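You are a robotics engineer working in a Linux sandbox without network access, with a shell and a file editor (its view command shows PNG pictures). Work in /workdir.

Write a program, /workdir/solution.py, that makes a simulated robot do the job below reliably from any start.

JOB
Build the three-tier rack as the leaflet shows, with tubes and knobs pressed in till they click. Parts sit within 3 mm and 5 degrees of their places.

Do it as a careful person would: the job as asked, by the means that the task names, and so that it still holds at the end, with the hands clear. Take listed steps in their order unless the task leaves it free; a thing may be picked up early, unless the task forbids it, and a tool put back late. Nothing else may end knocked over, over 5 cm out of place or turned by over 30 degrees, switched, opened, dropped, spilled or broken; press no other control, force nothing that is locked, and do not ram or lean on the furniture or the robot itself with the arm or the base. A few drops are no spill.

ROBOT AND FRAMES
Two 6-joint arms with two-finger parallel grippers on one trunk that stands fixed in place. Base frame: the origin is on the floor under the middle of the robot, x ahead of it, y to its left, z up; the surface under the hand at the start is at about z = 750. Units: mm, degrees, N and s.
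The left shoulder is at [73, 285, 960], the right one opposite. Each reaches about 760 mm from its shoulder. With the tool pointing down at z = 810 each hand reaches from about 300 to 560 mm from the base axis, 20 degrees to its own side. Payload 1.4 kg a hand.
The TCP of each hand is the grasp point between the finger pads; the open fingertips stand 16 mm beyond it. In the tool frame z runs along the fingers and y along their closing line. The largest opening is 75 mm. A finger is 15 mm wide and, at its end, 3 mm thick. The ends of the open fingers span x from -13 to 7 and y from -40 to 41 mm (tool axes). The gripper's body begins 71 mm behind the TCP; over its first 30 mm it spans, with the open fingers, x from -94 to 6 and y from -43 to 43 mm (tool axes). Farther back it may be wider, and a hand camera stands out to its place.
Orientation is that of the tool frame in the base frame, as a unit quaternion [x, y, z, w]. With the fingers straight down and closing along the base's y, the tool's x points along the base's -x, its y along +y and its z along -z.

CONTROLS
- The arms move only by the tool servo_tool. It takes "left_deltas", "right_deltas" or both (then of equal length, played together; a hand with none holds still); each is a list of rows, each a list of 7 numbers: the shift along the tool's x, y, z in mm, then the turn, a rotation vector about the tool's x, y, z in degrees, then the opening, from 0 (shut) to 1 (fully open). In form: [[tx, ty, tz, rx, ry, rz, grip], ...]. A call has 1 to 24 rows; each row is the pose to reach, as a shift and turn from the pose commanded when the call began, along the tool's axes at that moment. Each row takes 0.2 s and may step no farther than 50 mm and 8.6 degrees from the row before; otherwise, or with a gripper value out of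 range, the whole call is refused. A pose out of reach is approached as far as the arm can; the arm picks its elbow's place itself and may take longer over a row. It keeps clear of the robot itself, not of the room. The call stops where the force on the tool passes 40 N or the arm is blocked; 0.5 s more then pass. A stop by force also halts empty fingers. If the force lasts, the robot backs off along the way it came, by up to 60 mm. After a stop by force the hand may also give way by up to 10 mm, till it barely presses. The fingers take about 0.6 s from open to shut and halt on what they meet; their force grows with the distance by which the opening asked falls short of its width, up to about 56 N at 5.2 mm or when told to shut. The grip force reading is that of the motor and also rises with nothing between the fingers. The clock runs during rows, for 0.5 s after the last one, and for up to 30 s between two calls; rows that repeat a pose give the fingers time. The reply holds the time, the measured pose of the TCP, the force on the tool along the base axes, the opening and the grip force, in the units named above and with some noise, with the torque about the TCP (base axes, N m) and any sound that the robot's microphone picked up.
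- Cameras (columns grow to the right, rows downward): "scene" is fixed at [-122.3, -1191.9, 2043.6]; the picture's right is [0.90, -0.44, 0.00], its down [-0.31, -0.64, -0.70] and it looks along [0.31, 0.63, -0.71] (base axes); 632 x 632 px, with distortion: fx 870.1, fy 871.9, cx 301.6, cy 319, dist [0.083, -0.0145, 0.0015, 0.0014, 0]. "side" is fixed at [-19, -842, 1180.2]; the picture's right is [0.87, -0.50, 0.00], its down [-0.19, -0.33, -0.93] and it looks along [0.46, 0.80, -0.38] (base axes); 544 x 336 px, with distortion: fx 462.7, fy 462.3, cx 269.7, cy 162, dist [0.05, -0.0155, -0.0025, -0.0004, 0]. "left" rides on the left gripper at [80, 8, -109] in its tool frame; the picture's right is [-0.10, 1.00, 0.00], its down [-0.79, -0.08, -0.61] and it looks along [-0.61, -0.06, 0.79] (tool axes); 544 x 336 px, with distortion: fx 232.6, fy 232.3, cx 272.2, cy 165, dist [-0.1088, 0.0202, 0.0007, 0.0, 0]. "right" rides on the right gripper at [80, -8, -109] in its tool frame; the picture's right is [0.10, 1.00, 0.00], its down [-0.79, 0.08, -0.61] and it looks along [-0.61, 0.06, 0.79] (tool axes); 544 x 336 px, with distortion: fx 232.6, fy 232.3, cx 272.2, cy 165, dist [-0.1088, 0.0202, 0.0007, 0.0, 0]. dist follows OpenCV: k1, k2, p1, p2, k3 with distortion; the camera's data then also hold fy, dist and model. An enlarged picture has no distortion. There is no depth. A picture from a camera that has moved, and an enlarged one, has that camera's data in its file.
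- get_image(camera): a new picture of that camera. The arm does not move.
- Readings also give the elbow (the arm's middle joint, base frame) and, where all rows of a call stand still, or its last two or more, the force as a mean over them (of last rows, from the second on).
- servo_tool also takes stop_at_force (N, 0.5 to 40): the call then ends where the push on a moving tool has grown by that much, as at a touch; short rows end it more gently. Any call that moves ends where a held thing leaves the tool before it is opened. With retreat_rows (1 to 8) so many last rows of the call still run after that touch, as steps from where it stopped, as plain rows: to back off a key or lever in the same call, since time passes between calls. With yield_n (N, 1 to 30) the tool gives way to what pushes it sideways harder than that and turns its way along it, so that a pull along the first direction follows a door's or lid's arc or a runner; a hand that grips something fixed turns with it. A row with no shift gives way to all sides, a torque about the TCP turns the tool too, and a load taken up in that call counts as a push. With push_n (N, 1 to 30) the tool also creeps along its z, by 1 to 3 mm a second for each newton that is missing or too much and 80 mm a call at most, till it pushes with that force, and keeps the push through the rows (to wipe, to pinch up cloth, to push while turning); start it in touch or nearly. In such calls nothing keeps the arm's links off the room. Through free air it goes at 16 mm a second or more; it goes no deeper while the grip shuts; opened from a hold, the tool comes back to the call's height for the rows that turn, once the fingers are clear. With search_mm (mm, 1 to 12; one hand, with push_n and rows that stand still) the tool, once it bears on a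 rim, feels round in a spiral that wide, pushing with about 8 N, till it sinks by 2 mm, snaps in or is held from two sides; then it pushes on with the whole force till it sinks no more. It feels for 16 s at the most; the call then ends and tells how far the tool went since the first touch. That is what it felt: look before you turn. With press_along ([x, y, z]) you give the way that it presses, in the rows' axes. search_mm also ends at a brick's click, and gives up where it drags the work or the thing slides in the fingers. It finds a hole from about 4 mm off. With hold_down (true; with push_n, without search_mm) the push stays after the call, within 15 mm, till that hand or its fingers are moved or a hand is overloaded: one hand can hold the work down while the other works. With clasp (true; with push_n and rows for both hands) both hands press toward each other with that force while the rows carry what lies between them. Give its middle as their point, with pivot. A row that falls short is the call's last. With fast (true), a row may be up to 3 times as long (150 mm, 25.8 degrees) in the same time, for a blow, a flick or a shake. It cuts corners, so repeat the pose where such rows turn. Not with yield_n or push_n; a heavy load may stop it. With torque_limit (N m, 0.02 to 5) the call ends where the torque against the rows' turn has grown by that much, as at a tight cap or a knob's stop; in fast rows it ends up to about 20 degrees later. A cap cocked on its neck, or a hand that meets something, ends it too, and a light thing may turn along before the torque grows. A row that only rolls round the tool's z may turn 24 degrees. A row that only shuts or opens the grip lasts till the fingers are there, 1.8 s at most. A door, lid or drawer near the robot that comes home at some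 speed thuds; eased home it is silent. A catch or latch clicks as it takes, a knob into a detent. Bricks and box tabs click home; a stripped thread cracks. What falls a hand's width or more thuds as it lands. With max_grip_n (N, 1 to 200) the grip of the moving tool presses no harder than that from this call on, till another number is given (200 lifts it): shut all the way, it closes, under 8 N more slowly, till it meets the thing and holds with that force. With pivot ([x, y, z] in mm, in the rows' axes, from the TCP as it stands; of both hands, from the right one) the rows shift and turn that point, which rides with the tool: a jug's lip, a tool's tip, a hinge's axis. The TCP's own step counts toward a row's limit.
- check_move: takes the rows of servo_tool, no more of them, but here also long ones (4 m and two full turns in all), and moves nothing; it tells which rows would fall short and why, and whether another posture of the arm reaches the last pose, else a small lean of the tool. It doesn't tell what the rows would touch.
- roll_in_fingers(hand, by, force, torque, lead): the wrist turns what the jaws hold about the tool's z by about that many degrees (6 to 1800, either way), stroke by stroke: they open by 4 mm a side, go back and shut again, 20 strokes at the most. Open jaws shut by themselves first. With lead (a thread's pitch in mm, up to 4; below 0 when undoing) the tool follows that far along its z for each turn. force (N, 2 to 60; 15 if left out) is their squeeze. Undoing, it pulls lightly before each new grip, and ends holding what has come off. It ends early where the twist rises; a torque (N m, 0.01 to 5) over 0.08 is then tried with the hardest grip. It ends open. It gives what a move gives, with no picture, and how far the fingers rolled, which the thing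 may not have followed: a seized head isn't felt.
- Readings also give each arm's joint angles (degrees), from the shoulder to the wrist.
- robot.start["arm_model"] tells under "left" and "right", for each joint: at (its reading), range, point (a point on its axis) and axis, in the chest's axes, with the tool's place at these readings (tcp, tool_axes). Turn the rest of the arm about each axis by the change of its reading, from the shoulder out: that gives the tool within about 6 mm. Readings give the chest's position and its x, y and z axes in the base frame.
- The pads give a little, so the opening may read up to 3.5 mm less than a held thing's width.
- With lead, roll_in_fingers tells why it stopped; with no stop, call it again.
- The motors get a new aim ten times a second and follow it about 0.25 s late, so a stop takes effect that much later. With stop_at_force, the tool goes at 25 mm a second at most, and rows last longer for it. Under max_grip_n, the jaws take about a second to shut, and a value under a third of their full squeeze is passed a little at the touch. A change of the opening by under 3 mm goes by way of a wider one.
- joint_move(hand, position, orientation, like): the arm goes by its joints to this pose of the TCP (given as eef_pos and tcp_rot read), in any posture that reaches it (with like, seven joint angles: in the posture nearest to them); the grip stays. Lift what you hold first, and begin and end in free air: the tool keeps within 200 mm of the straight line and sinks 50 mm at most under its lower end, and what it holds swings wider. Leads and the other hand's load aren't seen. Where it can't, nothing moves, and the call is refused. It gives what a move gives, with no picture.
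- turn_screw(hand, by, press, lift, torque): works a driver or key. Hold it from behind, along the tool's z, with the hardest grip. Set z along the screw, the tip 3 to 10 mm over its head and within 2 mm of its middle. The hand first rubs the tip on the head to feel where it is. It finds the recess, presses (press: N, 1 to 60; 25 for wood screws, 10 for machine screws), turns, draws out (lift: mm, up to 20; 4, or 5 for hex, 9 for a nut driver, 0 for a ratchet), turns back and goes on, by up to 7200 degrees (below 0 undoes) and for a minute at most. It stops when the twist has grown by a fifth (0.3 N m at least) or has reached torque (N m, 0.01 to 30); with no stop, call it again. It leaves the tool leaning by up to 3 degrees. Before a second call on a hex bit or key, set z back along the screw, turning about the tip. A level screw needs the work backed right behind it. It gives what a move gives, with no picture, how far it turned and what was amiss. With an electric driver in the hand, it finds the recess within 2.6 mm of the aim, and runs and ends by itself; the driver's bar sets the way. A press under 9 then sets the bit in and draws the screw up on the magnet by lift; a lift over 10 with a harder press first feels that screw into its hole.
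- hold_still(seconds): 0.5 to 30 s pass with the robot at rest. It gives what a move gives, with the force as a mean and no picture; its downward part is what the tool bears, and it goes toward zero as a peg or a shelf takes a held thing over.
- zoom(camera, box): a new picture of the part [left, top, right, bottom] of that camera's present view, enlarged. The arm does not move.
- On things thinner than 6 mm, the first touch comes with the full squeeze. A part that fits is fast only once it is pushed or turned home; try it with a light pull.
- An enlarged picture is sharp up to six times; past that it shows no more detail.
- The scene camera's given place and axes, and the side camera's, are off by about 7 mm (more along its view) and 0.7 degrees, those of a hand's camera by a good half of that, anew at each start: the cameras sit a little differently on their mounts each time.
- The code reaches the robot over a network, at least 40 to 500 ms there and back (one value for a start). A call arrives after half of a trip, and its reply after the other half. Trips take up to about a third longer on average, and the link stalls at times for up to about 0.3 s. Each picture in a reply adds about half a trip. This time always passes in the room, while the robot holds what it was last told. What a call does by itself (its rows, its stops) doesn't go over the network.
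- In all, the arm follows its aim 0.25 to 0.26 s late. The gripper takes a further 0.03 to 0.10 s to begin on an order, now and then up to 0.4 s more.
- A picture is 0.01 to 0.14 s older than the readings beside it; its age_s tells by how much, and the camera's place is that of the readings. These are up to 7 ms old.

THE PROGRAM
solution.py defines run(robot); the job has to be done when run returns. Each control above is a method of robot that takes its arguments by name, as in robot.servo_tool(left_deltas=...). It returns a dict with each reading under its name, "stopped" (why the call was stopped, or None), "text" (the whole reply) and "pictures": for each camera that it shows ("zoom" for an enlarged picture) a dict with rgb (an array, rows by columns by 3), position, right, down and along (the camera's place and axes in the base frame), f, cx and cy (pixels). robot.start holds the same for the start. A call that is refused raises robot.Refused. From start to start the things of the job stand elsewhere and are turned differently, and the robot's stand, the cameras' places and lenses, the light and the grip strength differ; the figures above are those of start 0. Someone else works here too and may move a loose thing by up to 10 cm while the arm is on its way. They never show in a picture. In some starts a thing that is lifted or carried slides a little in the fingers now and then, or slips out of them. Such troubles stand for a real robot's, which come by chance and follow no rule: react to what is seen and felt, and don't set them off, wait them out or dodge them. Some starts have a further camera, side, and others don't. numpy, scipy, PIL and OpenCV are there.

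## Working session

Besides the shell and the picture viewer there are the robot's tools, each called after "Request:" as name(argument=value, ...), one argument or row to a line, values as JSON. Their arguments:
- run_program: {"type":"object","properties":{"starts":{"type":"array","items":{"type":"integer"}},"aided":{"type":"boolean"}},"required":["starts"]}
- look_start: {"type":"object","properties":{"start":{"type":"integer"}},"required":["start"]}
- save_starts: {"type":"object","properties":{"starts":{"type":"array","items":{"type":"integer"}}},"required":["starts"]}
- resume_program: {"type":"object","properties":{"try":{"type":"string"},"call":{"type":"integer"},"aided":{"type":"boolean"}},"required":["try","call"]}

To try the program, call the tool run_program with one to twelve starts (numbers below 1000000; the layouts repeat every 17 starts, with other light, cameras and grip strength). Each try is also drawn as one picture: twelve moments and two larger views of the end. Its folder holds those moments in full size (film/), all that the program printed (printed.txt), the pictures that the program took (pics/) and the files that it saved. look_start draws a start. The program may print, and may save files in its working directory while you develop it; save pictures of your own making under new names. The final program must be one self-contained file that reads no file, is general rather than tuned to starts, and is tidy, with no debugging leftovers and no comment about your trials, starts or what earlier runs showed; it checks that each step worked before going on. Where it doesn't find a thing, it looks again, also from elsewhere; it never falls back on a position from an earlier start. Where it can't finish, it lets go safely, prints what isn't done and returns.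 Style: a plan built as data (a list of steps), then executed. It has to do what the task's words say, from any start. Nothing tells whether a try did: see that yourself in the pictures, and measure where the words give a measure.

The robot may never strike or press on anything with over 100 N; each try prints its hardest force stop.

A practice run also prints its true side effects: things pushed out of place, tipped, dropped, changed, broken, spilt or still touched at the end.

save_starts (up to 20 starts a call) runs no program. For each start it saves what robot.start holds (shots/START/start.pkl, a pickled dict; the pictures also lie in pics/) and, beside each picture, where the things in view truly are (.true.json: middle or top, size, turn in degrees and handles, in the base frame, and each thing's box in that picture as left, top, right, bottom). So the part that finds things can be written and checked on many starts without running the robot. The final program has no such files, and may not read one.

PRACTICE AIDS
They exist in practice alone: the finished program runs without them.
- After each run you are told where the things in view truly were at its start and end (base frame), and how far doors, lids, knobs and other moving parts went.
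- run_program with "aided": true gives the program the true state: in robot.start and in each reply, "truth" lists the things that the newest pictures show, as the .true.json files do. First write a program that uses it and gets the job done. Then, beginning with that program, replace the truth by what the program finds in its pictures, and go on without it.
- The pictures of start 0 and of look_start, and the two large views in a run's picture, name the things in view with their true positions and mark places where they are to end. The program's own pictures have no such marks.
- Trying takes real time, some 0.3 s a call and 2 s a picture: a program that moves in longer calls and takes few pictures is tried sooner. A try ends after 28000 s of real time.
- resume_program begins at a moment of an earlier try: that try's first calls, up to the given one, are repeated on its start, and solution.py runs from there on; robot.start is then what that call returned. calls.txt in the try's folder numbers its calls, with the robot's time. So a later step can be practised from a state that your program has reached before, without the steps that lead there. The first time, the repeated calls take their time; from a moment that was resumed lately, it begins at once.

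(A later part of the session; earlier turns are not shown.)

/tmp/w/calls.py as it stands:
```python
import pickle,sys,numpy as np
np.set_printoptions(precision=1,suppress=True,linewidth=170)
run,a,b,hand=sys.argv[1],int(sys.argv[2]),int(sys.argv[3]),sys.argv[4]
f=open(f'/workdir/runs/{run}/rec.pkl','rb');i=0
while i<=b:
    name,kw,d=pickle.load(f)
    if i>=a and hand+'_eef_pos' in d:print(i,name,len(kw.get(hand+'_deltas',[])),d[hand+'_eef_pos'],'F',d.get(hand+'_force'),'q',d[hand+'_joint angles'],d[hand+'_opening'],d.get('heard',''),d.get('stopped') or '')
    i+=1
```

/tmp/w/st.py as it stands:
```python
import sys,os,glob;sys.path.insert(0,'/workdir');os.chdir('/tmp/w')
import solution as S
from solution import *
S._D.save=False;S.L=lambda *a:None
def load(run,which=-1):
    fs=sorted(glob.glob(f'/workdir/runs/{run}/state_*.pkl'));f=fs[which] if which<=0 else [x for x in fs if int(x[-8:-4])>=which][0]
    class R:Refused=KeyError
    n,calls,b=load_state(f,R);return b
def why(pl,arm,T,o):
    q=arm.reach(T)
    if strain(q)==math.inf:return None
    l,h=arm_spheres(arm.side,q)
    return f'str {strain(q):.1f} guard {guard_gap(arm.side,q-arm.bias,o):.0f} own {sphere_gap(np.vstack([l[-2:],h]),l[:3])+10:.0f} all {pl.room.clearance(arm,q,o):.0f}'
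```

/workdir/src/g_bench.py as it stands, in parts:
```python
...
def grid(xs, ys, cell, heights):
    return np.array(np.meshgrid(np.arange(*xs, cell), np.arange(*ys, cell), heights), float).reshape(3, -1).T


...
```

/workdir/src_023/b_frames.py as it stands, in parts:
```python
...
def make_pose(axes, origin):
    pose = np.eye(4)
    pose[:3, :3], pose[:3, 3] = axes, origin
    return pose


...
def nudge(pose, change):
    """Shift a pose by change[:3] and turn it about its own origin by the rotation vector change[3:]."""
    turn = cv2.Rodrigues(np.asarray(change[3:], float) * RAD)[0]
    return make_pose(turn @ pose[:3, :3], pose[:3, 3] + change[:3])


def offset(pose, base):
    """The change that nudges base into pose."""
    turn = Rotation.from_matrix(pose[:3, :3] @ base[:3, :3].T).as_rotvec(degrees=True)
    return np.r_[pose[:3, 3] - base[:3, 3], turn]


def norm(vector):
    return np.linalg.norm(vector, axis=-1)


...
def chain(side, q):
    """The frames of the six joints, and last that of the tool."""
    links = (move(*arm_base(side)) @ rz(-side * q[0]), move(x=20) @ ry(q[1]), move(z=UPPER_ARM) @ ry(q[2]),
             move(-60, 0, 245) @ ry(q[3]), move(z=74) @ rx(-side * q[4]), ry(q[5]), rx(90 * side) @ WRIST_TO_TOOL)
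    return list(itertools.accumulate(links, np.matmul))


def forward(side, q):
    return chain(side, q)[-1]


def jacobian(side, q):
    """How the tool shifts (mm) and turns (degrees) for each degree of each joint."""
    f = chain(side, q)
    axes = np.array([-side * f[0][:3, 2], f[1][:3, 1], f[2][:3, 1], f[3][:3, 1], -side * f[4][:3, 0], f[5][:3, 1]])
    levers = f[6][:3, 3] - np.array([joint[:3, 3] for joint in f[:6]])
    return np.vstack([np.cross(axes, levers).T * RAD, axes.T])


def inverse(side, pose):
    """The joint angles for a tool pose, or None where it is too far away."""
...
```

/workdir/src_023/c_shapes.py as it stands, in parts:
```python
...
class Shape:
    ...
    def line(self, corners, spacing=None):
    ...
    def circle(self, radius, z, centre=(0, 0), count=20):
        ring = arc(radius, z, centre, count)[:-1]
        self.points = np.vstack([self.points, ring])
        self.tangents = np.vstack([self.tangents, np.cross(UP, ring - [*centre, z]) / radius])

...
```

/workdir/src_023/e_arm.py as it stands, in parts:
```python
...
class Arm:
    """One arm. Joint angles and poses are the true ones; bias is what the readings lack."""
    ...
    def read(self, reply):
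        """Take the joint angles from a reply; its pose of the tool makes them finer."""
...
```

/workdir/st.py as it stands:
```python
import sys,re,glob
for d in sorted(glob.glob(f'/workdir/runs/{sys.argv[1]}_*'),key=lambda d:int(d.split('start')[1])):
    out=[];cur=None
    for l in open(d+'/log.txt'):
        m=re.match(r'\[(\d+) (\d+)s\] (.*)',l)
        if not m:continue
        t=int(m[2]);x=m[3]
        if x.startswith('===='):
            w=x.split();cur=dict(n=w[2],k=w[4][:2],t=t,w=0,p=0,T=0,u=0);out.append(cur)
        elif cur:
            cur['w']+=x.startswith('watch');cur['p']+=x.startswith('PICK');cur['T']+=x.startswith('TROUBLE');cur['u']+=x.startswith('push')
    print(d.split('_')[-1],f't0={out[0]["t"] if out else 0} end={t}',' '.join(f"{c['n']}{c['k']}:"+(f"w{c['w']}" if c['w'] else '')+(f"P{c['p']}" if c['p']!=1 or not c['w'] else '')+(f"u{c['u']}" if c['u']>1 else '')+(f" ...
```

```bash
cd /workdir; grep -n "bias" runs/024_start56/log.txt | tail -3 | cut -c1-300; grep -h "part \(tube\|div\|pink\|cream\|green\)" runs/024_start56/log.txt | cut -c11-70 | head -9; for r in runs/0*_start{5,22,39}; do echo $r; grep "bias" $r/log.txt 2>/dev/null| tail -1 | cut -c1-260; done; echo; sed -n '536,571p' runs/024_start63/log.txt | cut -c1-170
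```

```text
47:[30 43s] bias [-0.1, 0.3, 0.4, 3.4, 0.8, -3.3, 14.1, -3.8, -1.8, 0.2, -0.3] [-0.3, -0.1, 0.1, 1.7, -0.4, 3.1, 7.2, -4.9, -1.0, -0.2, 0.2] [ 2.8  2.2  1.4  2.   3.1  0.9  2.6  2.3  1.   2.8] [ 372.4   49.1  796. ]
50:[32 46s] bias [-0.0, 0.3, 0.5, 3.4, 0.9, -3.3, 14.0, -3.9, -1.7, 0.2, -0.3] [-0.4, -0.1, 0.2, 1.5, -0.4, 3.1, 6.7, -4.7, -0.5, -0.2, 0.3] [ 2.8  2.2  1.4  2.   3.1  0.9  2.5  2.6  1.3  2.6  2.3] [ 372.2   48.9  796. ]
54:[35 54s] bias [0.1, 0.3, 0.5, 3.2, 0.9, -2.9, 13.0, -3.3, -1.8, 0.3, -0.4] [-0.3, -0.1, 0.2, 1.6, -0.4, 3.0, 6.9, -5.2, -0.5, -0.2, 0.3] [ 2.6  2.5  1.8  2.   3.   0.8  2.7  2.7  1.2  2.6  2.3  2.5] [ 371.8   48.8  796. ]
part green tray [ 371.8   48.8  773. ] yaw 140.0 tilt 0.0 bo
part divider [ 340.7 -183.5  780.7] yaw 90.8 tilt 0.3 bottom
part divider [ 342.1 -253.7  781.4] yaw 90.9 tilt 0.3 bottom
part divider [ 343.7 -324.1  781.2] yaw 90.9 tilt 0.8 bottom
part tube [ 502.3 -279.   808. ] yaw -0.1 tilt 0.6 bottom 75
part tube [ 501.  -166.8  807.1] yaw 0.2 tilt 0.5 bottom 757
part tube [ 502.2 -222.7  803.8] yaw 0.0 tilt 1.7 bottom 753
part tube [ 561.3 -221.1  802.8] yaw 0.0 tilt 1.8 bottom 752
part tube [ 554.5 -166.4  807.5] yaw 0.3 tilt 0.8 bottom 757
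runs/010_start5
[36 41s] bias [-0.85, 0.62, 0.52, 3.0, 1.12, -3.86] [0.35, -0.3, 1.0, 0.72, -0.31, 3.2] worst 2.25 [ 362.8   57.8  796. ]
runs/011_start5
[34 43s] bias [-0.1, 0.2, 0.7, 3.0, 1.0, -3.2, 1.0, 2.3, -0.8, 0.5, -0.2] [0.6, -0.2, 0.6, 1.0, -0.2, 3.6, -1.0, -2.3, 1.6, -0.2, 0.3] worst 2.41 [ 360.3   56.3  796. ]
runs/012_start5
[34 44s] bias [0.0, 0.3, 0.7, 2.9, 1.0, -3.1, 0.8, 2.3, -0.9, 0.5, -0.3] [0.6, -0.2, 0.7, 1.0, -0.3, 3.6, -0.8, -2.3, 1.7, -0.2, 0.3] worst 2.37 [ 360.3   56.   796. ]
runs/014_start5
[34 44s] bias [0.0, 0.3, 0.7, 2.9, 1.0, -3.1, 0.9, 2.4, -0.8, 0.5, -0.3] [0.6, -0.2, 0.6, 1.0, -0.2, 3.6, -0.9, -2.4, 1.5, -0.2, 0.3] worst 2.49 [ 360.2   56.2  796. ]
runs/017_start22
[56 85s] bias [-0.2, 0.5, 0.5, 3.1, 0.9, -3.0, 0.6, 1.4, -0.2, 0.1, -0.4] [0.5, -0.2, 0.5, 1.3, -0.3, 3.5, -0.6, -1.4, 0.5, -0.2, -0.1] [ 2.1  1.4  1.4  5.3  3.3  1.1  1.1  1.6  2.4  0.9  1.6  2. ] [ 360.4   55.7  796. ]
runs/0*_start39

[682 854s] PICK knob at [ 515.8  152.8  768.3] left cost 2.7 pick [ 512.3  153.8  786.4] hd -20 lean 26 place [  411.2    72.5  1042.7] hd -30 lean 26 seat
[683 863s] travel left [ 513.4  153.6  851.8] hd -20 lean 26 miss [-1.1  0.2 -0.4]
[684 864s] grip left 36 35.7 miss [-1.6  0.7 -0.4 -0.1  0.  -0.3]
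[685 864s]   fit297 r0 0.03s s1.4 knob 0.88[0.93/66] [ 516.7  151.1  763.8] col 0.98
[688 867s]   fit298 r0 0.04s s2.5 knob 0.14[0.15/69] [ 513.   145.9  764.6] col 0.79
[688 867s]   fit299 r1 0.05s s2.4 knob 0.25[0.27/69] [ 521.1  155.4  766.6] col 0.78
[688 867s]   fit300 r0 0.06s s2.0 knob 0.20[0.22/61] [ 524.3  156.   768.3] col 0.82
[688 867s]   fit301 r0 0.07s s1.4 knob 0.22[0.24/64] [ 523.5  156.3  765.9] col 0.76
[688 867s]   fit302 r0 0.06s s2.2 knob 0.20[0.21/60] [ 519.1  158.2  770.5] col 0.81
[688 867s]   fit303 r1 0.05s s1.6 knob 0.16[0.17/60] [ 518.6  158.4  768.2] col 0.75
[688 867s]   fit304 r0 0.06s s1.9 knob 0.28[0.29/70] [ 524.1  155.9  768.6] col 0.82
[688 867s]   fit305 r0 0.06s s1.4 knob 0.15[0.16/62] [ 521.7  156.7  766.6] col 0.76
[688 867s]   fit306 r2 0.05s s1.8 knob 0.18[0.19/62] [ 524.9  155.5  768.2] col 0.83
[688 867s]   fit307 r0 0.06s s1.7 knob 0.19[0.21/59] [ 520.2  157.7  768.9] col 0.78
[688 867s]   fit308 r0 0.05s s3.8 knob 0.27[0.30/39] [ 523.4  126.3  767.7] col 0.93
[689 870s] TROUBLE Trouble('the knob is not between the fingers') fill_seat|carry_out|pick
[689 870s] PICK knob at [ 563.1  120.3  767.1] left cost 3.0 pick [ 559.5  121.7  785.2] hd -20 lean 27 place [  411.2    72.5  1042.7] hd -30 lean 26 seat
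[690 876s] travel left [ 557.4  122.8  850.9] hd -20 lean 27 miss [ 2.1 -1.2 -0.7]
[691 877s] grip left 36 35.7 miss [ 2.1 -1.  -0.8  0.3 -0.1 -0.1]
[692 877s]   fit309 r0 0.02s s0.5 knob 0.80[0.85/66] [ 562.1  119.1  764.7] col 0.98
[693 878s] TROUBLE Trouble('the left arm cannot follow') fill_seat|carry_out|pick|slide|follow|send
[693 878s] PICK knob at [ 516.6  151.1  766.3] left cost 3.4 pick [ 514.7  154.1  784.4] hd -60 lean 26 place [  411.2    72.5  1042.7] hd -30 lean 26 seat
[695 884s] travel left [ 514.3  153.7  847.1] hd -60 lean 26 miss [ 0.4  0.4  2.3]
[696 885s] grip left 36 35.7 miss [ 0.4  0.3  2.3 -0.  -0.2 -0.2]
[697 885s]   fit310 r0 0.05s s0.7 knob 0.02[0.02/66] [ 518.4  150.5  763.9] col 0.44
[697 885s]   fit311 r1 0.05s s0.6 knob 0.00[0.00/66] [ 518.   150.   764.2] col 0.45
[697 885s]   fit312 r0 0.05s s2.5 knob 0.05[0.06/68] [ 528.7  139.1  766.2] col 0.59
[697 885s]   fit313 r0 0.06s s2.3 knob 0.08[0.09/65] [ 532.2  146.4  763.5] col 0.53
[697 885s]   fit314 r0 0.04s s2.5 knob 0.07[0.07/68] [ 528.4  139.4  766.6] col 0.60
[697 885s]   fit315 r1 0.06s s2.5 knob 0.07[0.08/68] [ 529.1  138.6  765.6] col 0.60
[697 885s]   fit316 r0 0.04s s2.2 knob 0.05[0.05/69] [ 531.2  148.1  766.8] col 0.56
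[697 885s]   fit317 r0 0.05s s2.3 knob 0.09[0.09/68] [ 531.8  146.9  763.9] col 0.51
[697 885s]   fit318 r2 0.05s s2.0 knob 0.02[0.02/65] [ 530.7  148.8  763.2] col 0.48
[697 885s]   fit319 r0 0.05s s2.1 knob 0.08[0.09/66] [ 529.9  149.5  766.7] col 0.53
[697 885s]   fit320 r0 0.05s s2.5 knob 0.05[0.06/68] [ 528.6  139.1  766.4] col 0.59
[698 885s] TROUBLE Trouble('the knob is not where it was') fill_seat|carry_out|pick|locate
```

```bash
cd /workdir; for r in 54 67; do echo == $r; grep -B7 "TROUBLE" runs/024_start$r/log.txt | cut -c1-180; done; grep -B14 "TROUBLE.*divider" runs/024_start56/log.txt | cut -c1-150
```

```text
== 54
[813 1114s]   fit419 r0 0.02s s1.0 knob 0.53[0.65/18] [534.  -57.5 766.3] col 0.00
[813 1114s]   fit420 r1 0.03s s0.9 knob 0.46[0.55/20] [534.1 -56.3 765.8] col 0.00
[813 1114s]   fit421 r0 0.02s s1.0 knob 0.53[0.65/18] [534.  -57.4 766.2] col 0.00
[813 1114s]   fit422 r0 0.03s s0.6 knob 0.58[0.69/22] [534.5 -54.4 765.1] col 0.00
[813 1114s]   fit423 r2 0.03s s0.9 knob 0.46[0.55/20] [534.1 -56.3 765.8] col 0.00
[813 1114s]   fit424 r0 0.04s s0.5 knob 0.53[0.63/20] [534.4 -53.1 764.5] col 0.00
[813 1114s]   fit425 r0 0.03s s1.0 knob 0.52[0.63/19] [534.1 -57.2 766.2] col 0.00
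[814 1117s] TROUBLE Trouble('the knob is not between the fingers') fill_seat|carry_out|pick
== 67
[763 1103s]   fit377 r0 0.15s s0.4 knob 0.83[0.79/53, 0.93/52] cream 0.73[0.71/189, 0.77/173] [  272.2    32.5  1023.1] col 0.86
[763 1103s] watch 2 [[-0.2 -0.2  0.1]] rot [-0.3  0.3 -0. ] miss [-0.3 -0.7  2.8] inhand  aim [ 0.  0.]
[763 1103s] ======== STEP 21 fill_seat knob 2
[763 1103s] PICK knob at [ 694.9 -289.7  761.7] right cost 8.7 pick [ 689.8 -289.6  779. ] hd 0 lean 38 place [ 386.5  -91.4 1042.1] hd 14 lean 37 seat
[764 1110s] travel right [ 692.1 -291.3  845.2] hd 0 lean 38 miss [-2.2  1.8 -1.2]
[765 1111s] grip right 36 35.4 miss [-2.9  1.7 -1.7  0.3  0.5  0.3]
[766 1111s]   fit378 r0 0.02s s1.2 knob 0.85[0.90/68] [ 689.9 -287.5  763.7] col 0.73
[771 1119s] TROUBLE Trouble('something holds the right hand back') fill_seat|carry_out|pick|settle
[773 1122s] PICK knob at [ 689.9 -287.5  766.2] right cost 8.3 pick [ 685.3 -291.   782.9] hd 41 lean 45 place [ 385.8  -91.6 1041.5] hd 14 lean 44 seat
[774 1125s] travel right [ 685.1 -291.6  848.6] hd 41 lean 44 miss [ 0.3  0.6 -0.7]
[775 1126s] grip right 36 35.4 miss [ 0.4  0.6 -0.3  0.2 -0.1  0.1]
[776 1126s]   fit379 r0 0.02s s0.5 knob 0.86[0.91/70] [ 690.  -286.   763.9] col 0.51
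[779 1131s] TROUBLE Trouble('something holds the right hand back') fill_seat|carry_out|pick|settle
[106 156s] travel right [ 341.3 -323.8  861.8] hd 1 lean 20 miss [-0.3 -0.2 -0. ]
[107 157s] grip right 22 22.5 miss [ 0.3 -1.3  2.4 -0.1 -0.4 -0.4]
[108 157s]   fit139 r0 0.05s s0.3 divider 0.76[0.78/148] [ 343.2 -324.7  758.4] col 0.63
[111 161s]   fit140 r0 0.03s s0.5 divider 0.43[0.44/149] [ 342.9 -324.4  757.8] col 0.72
[111 161s]   fit141 r1 0.03s s0.5 divider 0.43[0.44/149] [ 343.  -324.3  757.6] col 0.72
[111 161s]   fit142 r0 0.05s s0.8 divider 0.52[0.53/149] [ 343.9 -324.2  755.7] col 0.73
[111 161s]   fit143 r0 0.06s s1.8 divider 0.53[0.55/149] [ 343.6 -324.1  756.4] col 0.72
[111 161s]   fit144 r0 0.06s s1.8 divider 0.51[0.52/149] [ 343.9 -324.3  755.7] col 0.73
[111 161s]   fit145 r1 0.06s s0.8 divider 0.53[0.55/149] [ 343.9 -324.2  755.7] col 0.73
[111 161s]   fit146 r0 0.07s s2.1 divider 0.59[0.62/99] [ 343.5 -316.8  755.3] col 0.22
[111 161s]   fit147 r0 0.05s s1.4 divider 0.40[0.41/123] [ 341.6 -327.4  756.5] col 0.41
[111 161s]   fit148 r2 0.06s s0.8 divider 0.52[0.53/149] [ 343.9 -324.2  755.8] col 0.73
[111 161s]   fit149 r0 0.06s s2.6 divider 0.18[0.18/94] [ 345.6 -316.6  757.8] col 0.32
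[111 161s]   fit150 r0 0.06s s0.6 divider 0.20[0.20/111] [ 341.8 -321.8  757.1] col 0.26
[112 164s] TROUBLE Trouble('the divider is not between the fingers') fill_seat|carry_out|pick
```

```bash
cd /workdir; python3 - <<'E'
import cv2,numpy as np
L=[('63',297),('63',298),('63',310),('54',413),('54',419),('56',139),('56',140),('67',378),('67',379)];ims=[]
for r,n in L:
    im=cv2.imread(f'runs/024_start{r}/f{n:03d}.jpg')[:,:544].copy();cv2.putText(im,f'{r}:{n}',(5,25),0,.8,(0,255,255),2);ims.append(cv2.resize(im,(400,247)))
cv2.imwrite('/tmp/w/a.png',np.vstack([np.hstack(ims[i:i+3]) for i in range(0,9,3)]))
E
grep -n "fit41[1-5] " runs/024_start54/log.txt | cut -c1-120; grep -B16 "TROUBLE" runs/024_start54/log.txt | grep PICK | cut -c1-180; python3 /tmp/w/calls.py 024_start67 764 779 right; python3 /tmp/w/calls.py 024_start63 683 693 left
```

```text
640:[795 1090s]   fit411 r0 0.12s s0.6 knob 0.77[0.84/40, 0.78/51] cream 0.82[0.86/164, 0.79/142] [ 429.9  -41.8 1040.3]
642:[798 1092s]   fit412 r0 0.16s s0.7 knob 0.72[0.78/23, 0.76/36] cream 0.77[0.82/135, 0.75/131] [ 429.   -42.2 1028. ]
647:[806 1102s]   fit413 r0 0.15s s0.7 knob 0.92[0.95/52, 0.96/51] cream 0.84[0.88/115, 0.82/118] [ 430.1  -42.2 1022. ]
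653:[809 1109s]   fit414 r0 0.02s s0.6 knob 0.80[0.86/50] [536.7 -52.6 763.6] col 0.72
654:[813 1114s]   fit415 r0 0.03s s0.8 knob 0.53[0.65/18] [535.1 -53.1 764.4] col 0.00
[806 1102s] PICK knob at [538.6 -54.7 766.5] right cost 3.8 pick [537.6 -58.9 784.3] hd 80 lean 31 place [  250.1    19.   1042.9] hd 35 lean 31 seat
764 servo_tool 21 [693.1, -288.3, 846.8] F [-13.3, 0.2, -1.7] q [1.4, 68.2, 0.0, 34.6, 38.5, 92.5, 4.8] 35.4  
765 servo_tool 2 [693.8, -288.2, 847.3] F [-8.3, -0.8, -0.8] q [1.4, 68.3, 0.0, 34.4, 38.5, 92.5, 4.9] 35.4  
767 servo_tool 6 [684.9, -284.2, 801.7] F [5.2, -0.9, -0.1] q [1.8, 67.1, 0.0, 47.0, 27.9, 92.6, 4.9] 35.4  
768 servo_tool 2 [685.2, -281.4, 802.6] F [-3.7, -0.3, -1.6] q [2.0, 67.0, 0.0, 47.0, 27.8, 92.4, 5.3] 35.4  
769 servo_tool 2 [683.6, -284.6, 806.7] F [-7.8, 0.6, -1.2] q [1.7, 66.4, 0.0, 47.0, 28.6, 92.2, 4.8] 35.4  
770 servo_tool 2 [686.4, -282.8, 810.2] F [-2.1, 0.0, -1.8] q [1.9, 66.4, 0.0, 46.6, 28.4, 92.7, 4.9] 35.4  
771 servo_tool 6 [688.9, -282.1, 797.0] F [0.7, 0.0, 1.4] q [2.0, 67.0, 0.0, 49.0, 24.4, 92.7, 5.1] 35.4  
772 servo_tool 3 [688.9, -283.7, 796.7] F [-6.9, -0.1, 0.2] q [1.8, 67.0, 0.0, 49.1, 24.3, 92.7, 5.1] 35.4  
773 servo_tool 7 [690.0, -281.9, 856.6] F [-1.9, -0.5, -1.6] q [2.0, 63.7, 0.0, 42.0, 34.1, 92.9, 5.3] 35.4  
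774 servo_tool 8 [684.8, -289.2, 849.0] F [2.6, 0.0, 0.2] q [-4.2, 67.0, 0.0, 37.8, 38.9, 62.5, -31.3] 35.4  
775 servo_tool 2 [684.7, -289.2, 848.6] F [-3.1, 1.1, 1.2] q [-4.2, 67.1, 0.0, 37.8, 38.9, 62.5, -31.3] 35.4  
777 servo_tool 6 [685.5, -285.1, 810.3] F [0.0, -0.8, 1.7] q [-3.9, 68.0, 0.0, 45.0, 30.0, 62.4, -31.1] 35.4  
778 servo_tool 2 [680.5, -284.2, 797.9] F [-7.8, 0.1, -0.1] q [-3.8, 69.2, 0.0, 44.9, 30.7, 62.4, -31.0] 35.4  
779 servo_tool 2 [688.9, -287.9, 815.4] F [-7.5, 0.3, 0.2] q [-4.1, 69.1, 0.0, 41.7, 32.1, 62.2, -31.1] 35.4  
683 servo_tool 20 [515.2, 155.3, 851.1] F [-0.3, 0.3, 0.8] q [16.6, 36.9, 0.0, 86.3, 32.0, 85.8, -4.4] 23.7  
684 servo_tool 2 [515.6, 154.8, 851.1] F [-1.7, 1.1, 0.7] q [16.6, 36.9, 0.0, 86.3, 31.8, 85.8, -4.1] 35.7  
686 servo_tool 6 [515.4, 151.8, 805.1] F [0.7, -1.3, 2.0] q [16.7, 40.9, 0.0, 91.1, 22.5, 85.1, -4.0] 35.7  
687 servo_tool 6 [514.7, 151.6, 782.8] F [-3.0, 0.2, 2.2] q [16.7, 43.2, 0.0, 92.6, 18.7, 85.1, -3.9] 35.7  
689 servo_tool 8 [512.7, 152.7, 844.5] F [-0.7, 0.7, -2.0] q [16.7, 37.1, 0.0, 87.6, 30.4, 85.1, -3.9] 35.7  
690 servo_tool 11 [558.7, 125.0, 850.2] F [-5.2, 1.7, -0.6] q [18.0, 48.0, 0.0, 67.4, 38.7, 85.1, -2.8] 35.7  
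691 servo_tool 2 [558.6, 124.8, 850.3] F [-5.8, 1.7, 1.0] q [18.0, 48.0, 0.0, 67.4, 38.7, 85.1, -2.8] 35.7  
693 servo_tool 6 [560.1, 124.4, 849.3] F [-2.5, 1.7, 1.0] q [18.1, 48.2, 0.0, 67.4, 38.2, 85.1, -2.9] 35.7  
```

View /tmp/w/a.png

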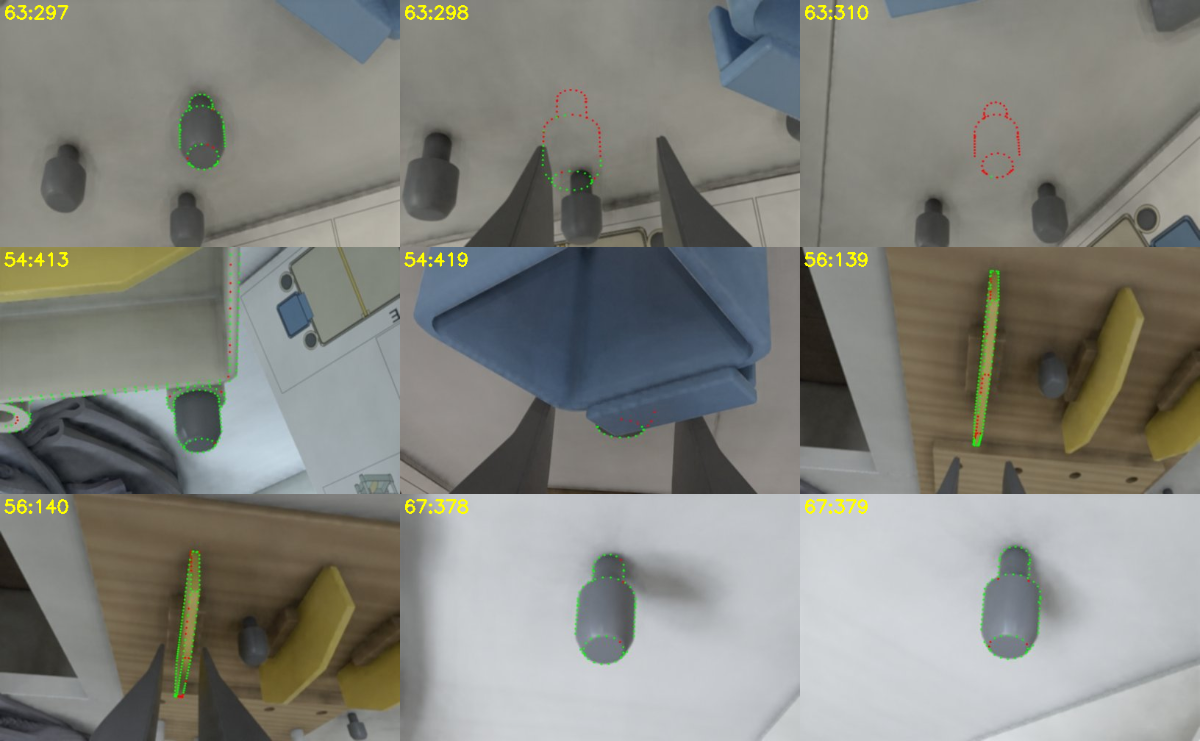

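```bash
cd /tmp/w; cat > fr1.py <<'E'
from st import *
import pickle
def calls(run):
    f=open(f'/workdir/runs/{run}/rec.pkl','rb');cmd={};last={};out=[];i=-1
    while 1:
        try:name,kw,d=pickle.load(f)
        except Exception:break
        i+=1
        for h,side in(('left',1),('right',-1)):
            if h+'_eef_pos' not in d:continue
            a=Arm.__new__(Arm);a.name,a.side=h,side;a.note=lambda r,a=a:setattr(a,'reading',r)
            if name=='joint_move' and kw['hand']==h:
                cmd[h]=make_pose(Rotation.from_quat(kw['orientation']).as_matrix(),kw['position']);a.read(d);last[h]=(inverse(side,cmd[h]),a.reading)
            elif name=='servo_tool' and h+'_deltas' in kw and h in cmd:
                rows=np.array(kw[h+'_deltas']);qs=[inverse(side,cmd[h]@nudge(np.eye(4),r[:6])) for r in rows]
                cmd[h]=cmd[h]@nudge(np.eye(4),rows[-1,:6]);a.read(d)
                if any(q is None for q in qs) or last[h][0] is None:last[h]=(qs[-1],a.reading);continue
                out.append(dict(run=run,i=i,side=side,c0=last[h][0],r0=last[h][1],cs=np.array(qs),r=a.reading,grip=rows[-1,6],F=d[h+'_force'],t=d['time_s']))
                last[h]=(qs[-1],a.reading)
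    return out
runs=[os.path.basename(d) for d in sorted(glob.glob('/workdir/runs/02[34]_*')) if os.path.exists(d+'/rec.pkl')];print(runs)
D=sum((calls(r) for r in runs),[]);pickle.dump(D,open('fr.pkl','wb'));print(len(D))
E
python3 fr1.py; python3 - <<'E'
import pickle,numpy as np
np.set_printoptions(precision=2,suppress=True,linewidth=170)
D=pickle.load(open('/tmp/w/fr.pkl','rb'))
for run,a,b in(('024_start67',764,779),('024_start60',784,794)):
  for d in D:
    if d['run']==run and a<=d['i']<=b and d['side']==-1:print(d['i'],len(d['cs']),'dc',(d['cs'][-1]-d['c0'])[:4],'dr',(d['r']-d['r0'])[:4],'lag',(d['cs'][-1]-d['r'])[:4])
E
```

```text
['023_start40', '023_start43', '023_start44', '023_start46', '023_start47', '023_start48', '024_start51', '024_start54', '024_start56', '024_start60', '024_start63', '024_start67']
6751
764 21 dc [-54.86  55.9  -33.08 -31.23] dr [-54.69  56.26 -34.5  -29.95] lag [-0.21  0.18  0.73 -0.77]
765 2 dc [0. 0. 0. 0.] dr [ 0.01  0.09 -0.22 -0.01] lag [-0.22  0.1   0.95 -0.76]
767 6 dc [  0.88  -1.26  12.08 -10.28] dr [  0.41  -1.25  12.56 -10.59] lag [ 0.25  0.09  0.46 -0.45]
768 2 dc [-0.   -1.58  0.   -0.  ] dr [ 0.18 -0.09  0.03 -0.08] lag [ 0.06 -1.41  0.43 -0.37]
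769 2 dc [-0.6  -0.53 -0.    1.04] dr [-0.31 -0.56  0.03  0.79] lag [-0.23 -1.38  0.4  -0.12]
770 2 dc [ 0.57 -0.    0.   -1.2 ] dr [ 0.27 -0.03 -0.43 -0.22] lag [ 0.07 -1.35  0.83 -1.1 ]
771 6 dc [ 0.02  3.11  1.71 -3.42] dr [ 0.05  0.59  2.39 -4.  ] lag [ 0.03  1.18  0.15 -0.52]
772 3 dc [-0.03 -1.18 -0.15  0.52] dr [-0.16 -0.01  0.1  -0.1 ] lag [ 0.16  0.01 -0.1   0.1 ]
773 7 dc [ 0.2  -4.37 -7.22 10.12] dr [ 0.21 -3.28 -7.06  9.83] lag [ 0.15 -1.08 -0.25  0.38]
774 8 dc [-6.65  5.3  -4.52  4.84] dr [-6.24  3.33 -4.21  4.76] lag [-0.26  0.88 -0.56  0.46]
775 2 dc [0. 0. 0. 0.] dr [ 0.    0.05 -0.02  0.02] lag [-0.26  0.83 -0.54  0.45]
777 6 dc [ 0.81  1.78  7.05 -9.15] dr [ 0.34  0.93  7.23 -8.9 ] lag [ 0.21  1.68 -0.72  0.2 ]
778 2 dc [-0.    0.98 -1.14  1.21] dr [ 0.05  1.15 -0.14  0.68] lag [ 0.16  1.5  -1.71  0.73]
779 2 dc [-0.57 -1.45 -0.98  0.  ] dr [-0.33 -0.05 -3.15  1.44] lag [-0.09  0.1   0.45 -0.71]
784 22 dc [-53.81  54.12 -24.24 -56.69] dr [-53.88  53.83 -25.88 -54.78] lag [-0.03  1.2   0.26 -1.15]
785 2 dc [0. 0. 0. 0.] dr [-0.06 -0.15  0.78 -1.09] lag [ 0.03  1.34 -0.52 -0.06]
787 6 dc [ 0.88  3.22  3.67 -6.47] dr [ 0.81  3.63  2.73 -5.99] lag [ 0.1   0.93  0.41 -0.53]
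788 2 dc [-0.59  0.23 -0.    0.  ] dr [-0.23  0.3   0.16 -0.23] lag [-0.26  0.86  0.25 -0.3 ]
789 6 dc [ 0.    2.22  0.61 -2.83] dr [-0.07  2.73 -0.2  -1.98] lag [-0.18  0.34  1.07 -1.15]
790 2 dc [ 0.58 -1.58  0.67 -0.65] dr [ 0.25 -0.45  1.5  -1.42] lag [ 0.15 -0.79  0.24 -0.38]
791 2 dc [-0.57 -0.14 -1.05  1.23] dr [-0.23  0.29 -0.67  0.93] lag [-0.19 -1.22 -0.14 -0.08]
792 2 dc [ 0.58 -0.43 -0.16 -1.05] dr [ 0.25 -0.33 -0.99 -0.28] lag [ 0.13 -1.32  0.69 -0.84]
794 2 dc [0. 0. 0. 0.] dr [ 0.02  0.15 -0.4   0.19] lag [ 0.11 -1.46  1.1  -1.03]
```

```bash
cd /tmp/w; cat > fr2.py <<'E'
from st import *
import pickle
import matplotlib;matplotlib.use('Agg');import matplotlib.pyplot as P
D=pickle.load(open('fr.pkl','rb'))
fig,ax=P.subplots(2,6,figsize=(18,8));R={}
for j in range(6):
  for k,side in enumerate((1,-1)):
    pts=[]
    for d in D:
        if d['side']!=side or len(d['cs'])<4:continue
        c=np.r_[d['c0'][j],d['cs'][:,j]];dc=np.diff(c)[-4:]
        s=np.sign(dc.sum())
        if (dc*s>=0).all() and abs(dc.sum())>1.5 and d['r'][2]>50:
            f=chain(side,d['r']);reach=norm(f[6][:2,3]-f[min(j,3) if j else 1][:2,3])
            pts.append((reach,d['cs'][-1,j]-d['r'][j],s,int(d['run'][-2:])))
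    p=np.array(pts);ax[k,j].scatter(p[:,0],p[:,1],c=p[:,3],s=6,cmap='tab20');ax[k,j].set_ylim(-2,2);ax[k,j].set_title(f'{side} J{j}');ax[k,j].grid()
    print(side,j,' '.join(f'{r}:{np.median((p[:,1]*p[:,2])[p[:,3]==r]):.2f}' for r in np.unique(p[:,3]).astype(int)))
P.tight_layout();P.savefig('a.png',dpi=75)
E
python3 fr2.py
```

```text
Traceback (most recent call last):
  File "/tmp/w/fr2.py", line 3, in <module>
    import matplotlib;matplotlib.use('Agg');import matplotlib.pyplot as P
    ^^^^^^^^^^^^^^^^^
ModuleNotFoundError: No module named 'matplotlib'
```

View /tmp/w/a.png

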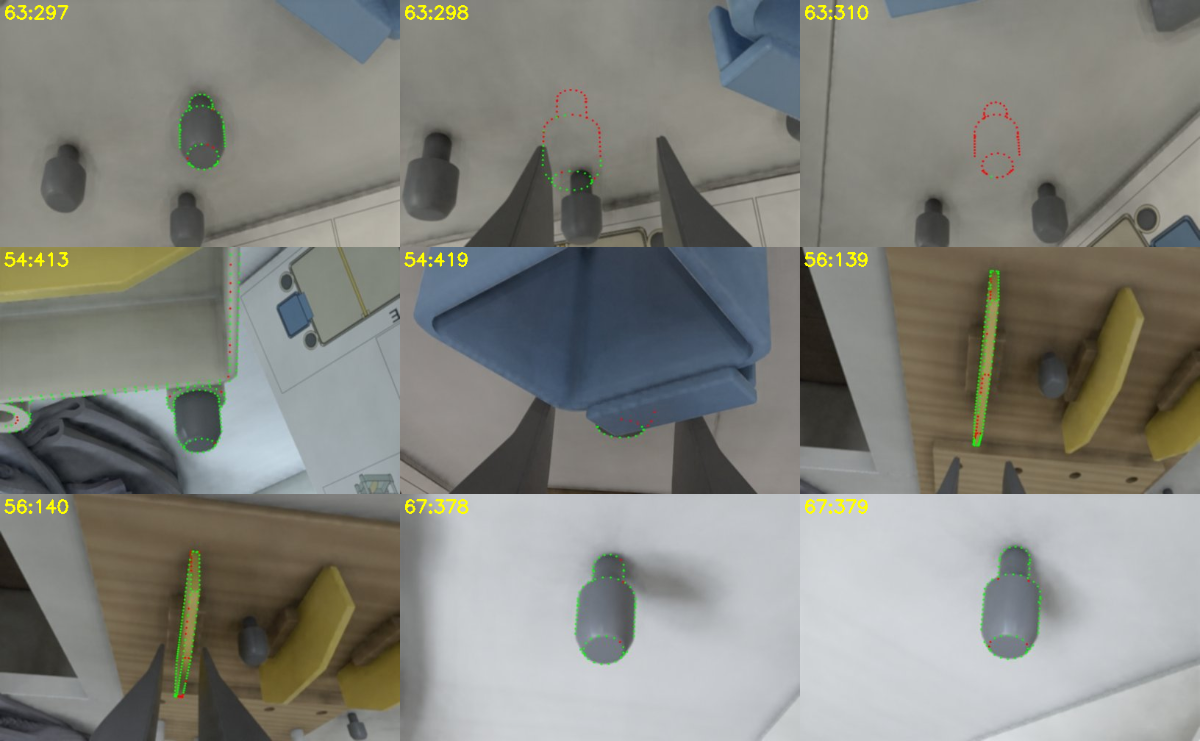

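```bash
cd /tmp/w; cat > fr2.py <<'E'
from st import *
import pickle
D=pickle.load(open('fr.pkl','rb'))
rng=np.random.default_rng(1);cols={r:tuple(int(v) for v in rng.integers(0,220,3)) for r in range(100)}
rows=[]
for side in (1,-1):
  row=[]
  for j in range(6):
    pts=[]
    for d in D:
        if d['side']!=side or len(d['cs'])<4:continue
        c=np.r_[d['c0'][j],d['cs'][:,j]];dc=np.diff(c)[-4:]
        s=np.sign(dc.sum())
        if (dc*s>=0).all() and abs(dc.sum())>1.5 and d['r'][2]>50:
            f=chain(side,d['r']);reach=norm(f[6][:2,3]-f[min(j,3) if j else 1][:2,3])
            pts.append((reach,d['cs'][-1,j]-d['r'][j],s,int(d['run'][-2:])))
    p=np.array(pts);im=np.full((400,220,3),255,np.uint8)
    for v in np.arange(-1.5,1.6,.5):cv2.line(im,(0,int(200-v*120)),(220,int(200-v*120)),(200,200,200) if v else (0,0,0))
    lo,hi=p[:,0].min(),p[:,0].max()
    for x,y,s,r in p:cv2.circle(im,(int(10+200*(x-lo)/(hi-lo)),int(200-y*120)),1,cols[int(r)],-1)
    cv2.putText(im,f'{side} J{j} {lo:.0f}-{hi:.0f}',(5,14),0,.45,(0,0,0));im[:,-1]=0;row.append(im)
    print(side,j,' '.join(f'{np.median((p[:,1]*p[:,2])[p[:,3]==r]):.2f}' for r in np.unique(p[:,3]).astype(int)))
  rows.append(np.hstack(row))
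cv2.imwrite('a.png',np.vstack(rows))
E
python3 fr2.py
```

```text
1 0 0.36 0.23 0.26 0.30 0.37 0.32 0.22 0.32 0.22 0.26 0.26 0.27
1 1 0.60 0.68 0.56 0.69 0.63 0.63 0.59 0.63 0.69 0.69 0.63 0.50
1 2 0.60 0.59 0.59 0.56 0.47 0.55 0.59 0.62 0.50 0.55 0.50 0.63
1 3 0.52 0.48 0.47 0.49 0.57 0.48 0.39 0.56 0.51 0.52 0.54 0.51
1 4 0.44 0.35 0.47 0.46 0.40 0.40 0.33 0.42 0.38 0.27 0.45 0.45
1 5 0.44 0.43 0.43 0.37 0.29 0.34 0.26 0.45 0.36 0.38 0.33 0.34
-1 0 0.30 0.31 0.25 0.30 0.28 0.20 0.32 0.33 0.37 0.31 0.32 0.23
-1 1 0.79 0.73 0.62 0.76 0.71 0.79 0.70 0.72 0.69 0.69 0.74 0.81
-1 2 0.57 0.56 0.63 0.53 0.57 0.54 0.67 0.66 0.58 0.61 0.57 0.60
-1 3 0.52 0.48 0.56 0.48 0.59 0.49 0.60 0.60 0.56 0.50 0.49 0.56
-1 4 0.44 0.44 0.42 0.32 0.51 0.28 0.41 0.53 0.41 0.56 0.30 0.49
-1 5 0.42 0.33 0.29 0.43 0.31 0.33 0.45 0.35 0.35 0.27 0.36 0.44
```

View /tmp/w/a.png

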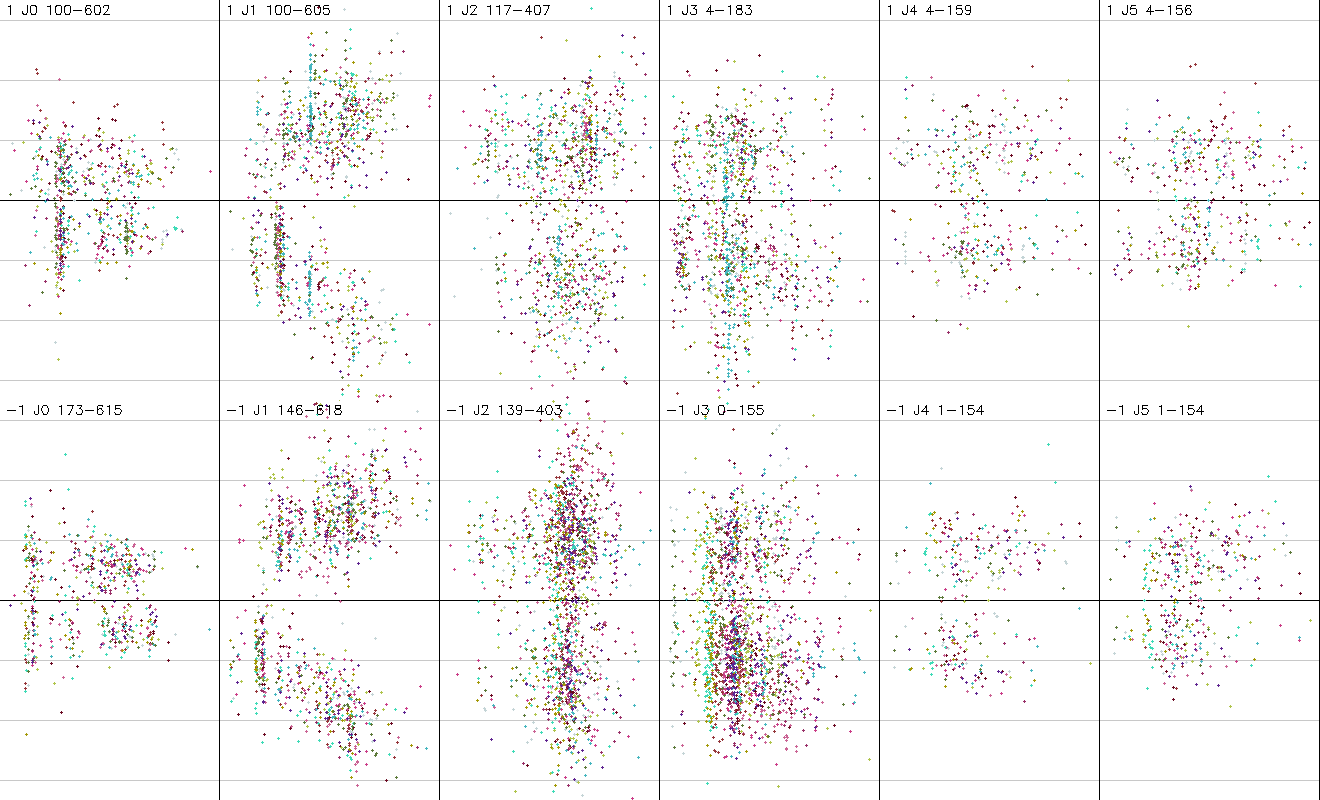

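```bash
cd /tmp/w; cat > fr3.py <<'E'
from st import *
import pickle
np.set_printoptions(precision=2,suppress=True,linewidth=170)
D=pickle.load(open('fr.pkl','rb'))
def lever(side,q):
    f=chain(side,q);return norm(f[3][:2,3]-f[1][:2,3]),norm(f[3][:2,3]-f[2][:2,3]),(f[2][:2,3]-f[1][:2,3])@f[0][:2,0]
# lag regression
for j in range(6):
    A=[];y=[]
    for d in D:
        if len(d['cs'])<4 or d['grip']==0:continue
        c=np.r_[d['c0'][j],d['cs'][:,j]];dc=np.diff(c)[-4:];s=np.sign(dc.sum())
        if (dc*s>=0).all() and abs(dc.sum())>1.5 and d['r'][2]>55:
            a,b,e=lever(d['side'],d['r']);x=[0,a/400,b/250,0,0,0][j]
            A.append([s,s*x,1,x]);y.append(d['cs'][-1,j]-d['r'][j])
    A,y=np.array(A),np.array(y);w=np.linalg.lstsq(A,y,rcond=None)[0];print(j,len(y),w,'sd',np.std(y-A@w).round(2))
# residual in Cartesian space where the three pitch joints all slide
R=[]
for d in D:
    if len(d['cs'])<4:continue
    c=np.vstack([d['c0'],d['cs']]);dc=np.diff(c,axis=0)[-4:];s=np.sign(dc.sum(0))
    if ((dc*s>=0).all(0)&(abs(dc.sum(0))>1.5))[1:4].all():
        a,b,e=lever(d['side'],d['r']);lag=np.array([0,.33+.5*a/400,.57,.52,0,0])
        res=(d['cs'][-1]-d['r']-lag*s)*[0,1,1,1,0,0];v=jacobian(d['side'],d['r'])@res;f=chain(d['side'],d['r'])[0][:3,:3]
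        mv=offset(forward(d['side'],c[-1]),forward(d['side'],c[-2]))
        R.append([d['r'][2],*res[1:4],v[:3]@f[:,0],v[2],v[3:]@f[:,1],mv[:3]@f[:,0],mv[2],mv[3:]@f[:,1]])
R=np.array(R)
for lo,hi in((30,50),(50,70),(70,100),(100,160)):
    m=(R[:,0]>lo)&(R[:,0]<hi);print(lo,hi,m.sum(),'joint sd',R[m,1:4].std(0),'cart sd',R[m,4:7].std(0),'mean',R[m,4:7].mean(0),'corr with last step',[round(np.corrcoef(R[m,4+k],R[m,7+k])[0,1],2) for k in range(3)])
Z=np.array([[d['r'][2],*(d['r']-d['r0']),*offset(forward(d['side'],d['r']),forward(d['side'],d['r0']))[:3]] for d in D if abs(d['cs']-d['c0']).max()<1e-3 and d['grip']>0])
for lo,hi in((30,50),(50,70),(70,100),(100,160)):
    m=(Z[:,0]>lo)&(Z[:,0]<hi);print('still',lo,hi,m.sum(),np.sqrt((Z[m,1:]**2).mean(0)))
E
python3 fr3.py
```

```text
0 983 [ 0.29  0.   -0.01  0.  ] sd 0.22
1 1658 [ 0.19  0.67  0.05 -0.12] sd 0.24
2 1618 [ 0.45  0.14 -0.09 -0.02] sd 0.35
3 1731 [ 0.49  0.   -0.05  0.  ] sd 0.32
4 489 [ 0.42  0.   -0.01  0.  ] sd 0.2
5 607 [ 0.36  0.   -0.    0.  ] sd 0.22
30 50 88 joint sd [ 0.45  0.86  0.54] cart sd [ 1.15  1.93  0.31] mean [ 0.41  1.07 -0.19] corr with last step [np.float64(-0.18), np.float64(0.43), np.float64(-0.07)]
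50 70 378 joint sd [ 0.34  0.54  0.51] cart sd [ 1.11  2.67  0.31] mean [ 0.73  1.56 -0.32] corr with last step [np.float64(0.02), np.float64(0.16), np.float64(-0.03)]
70 100 628 joint sd [ 0.24  0.35  0.32] cart sd [ 1.13  1.37  0.31] mean [ 0.89  1.26 -0.28] corr with last step [np.float64(-0.11), np.float64(0.08), np.float64(-0.01)]
100 160 770 joint sd [ 0.22  0.24  0.26] cart sd [ 1.09  1.03  0.24] mean [ 0.85  0.6  -0.18] corr with last step [np.float64(0.12), np.float64(0.12), np.float64(-0.14)]
still 30 50 21 [ 0.05  0.27  0.43  0.42  0.05  0.08  1.14  0.64  1.41]
still 50 70 126 [ 0.04  0.12  0.19  0.15  0.05  0.07  0.6   0.52  0.55]
still 70 100 235 [ 0.04  0.09  0.11  0.1   0.06  0.08  0.39  0.42  0.63]
still 100 160 198 [ 0.09  0.12  0.14  0.19  0.1   0.12  0.72  0.44  0.77]
```

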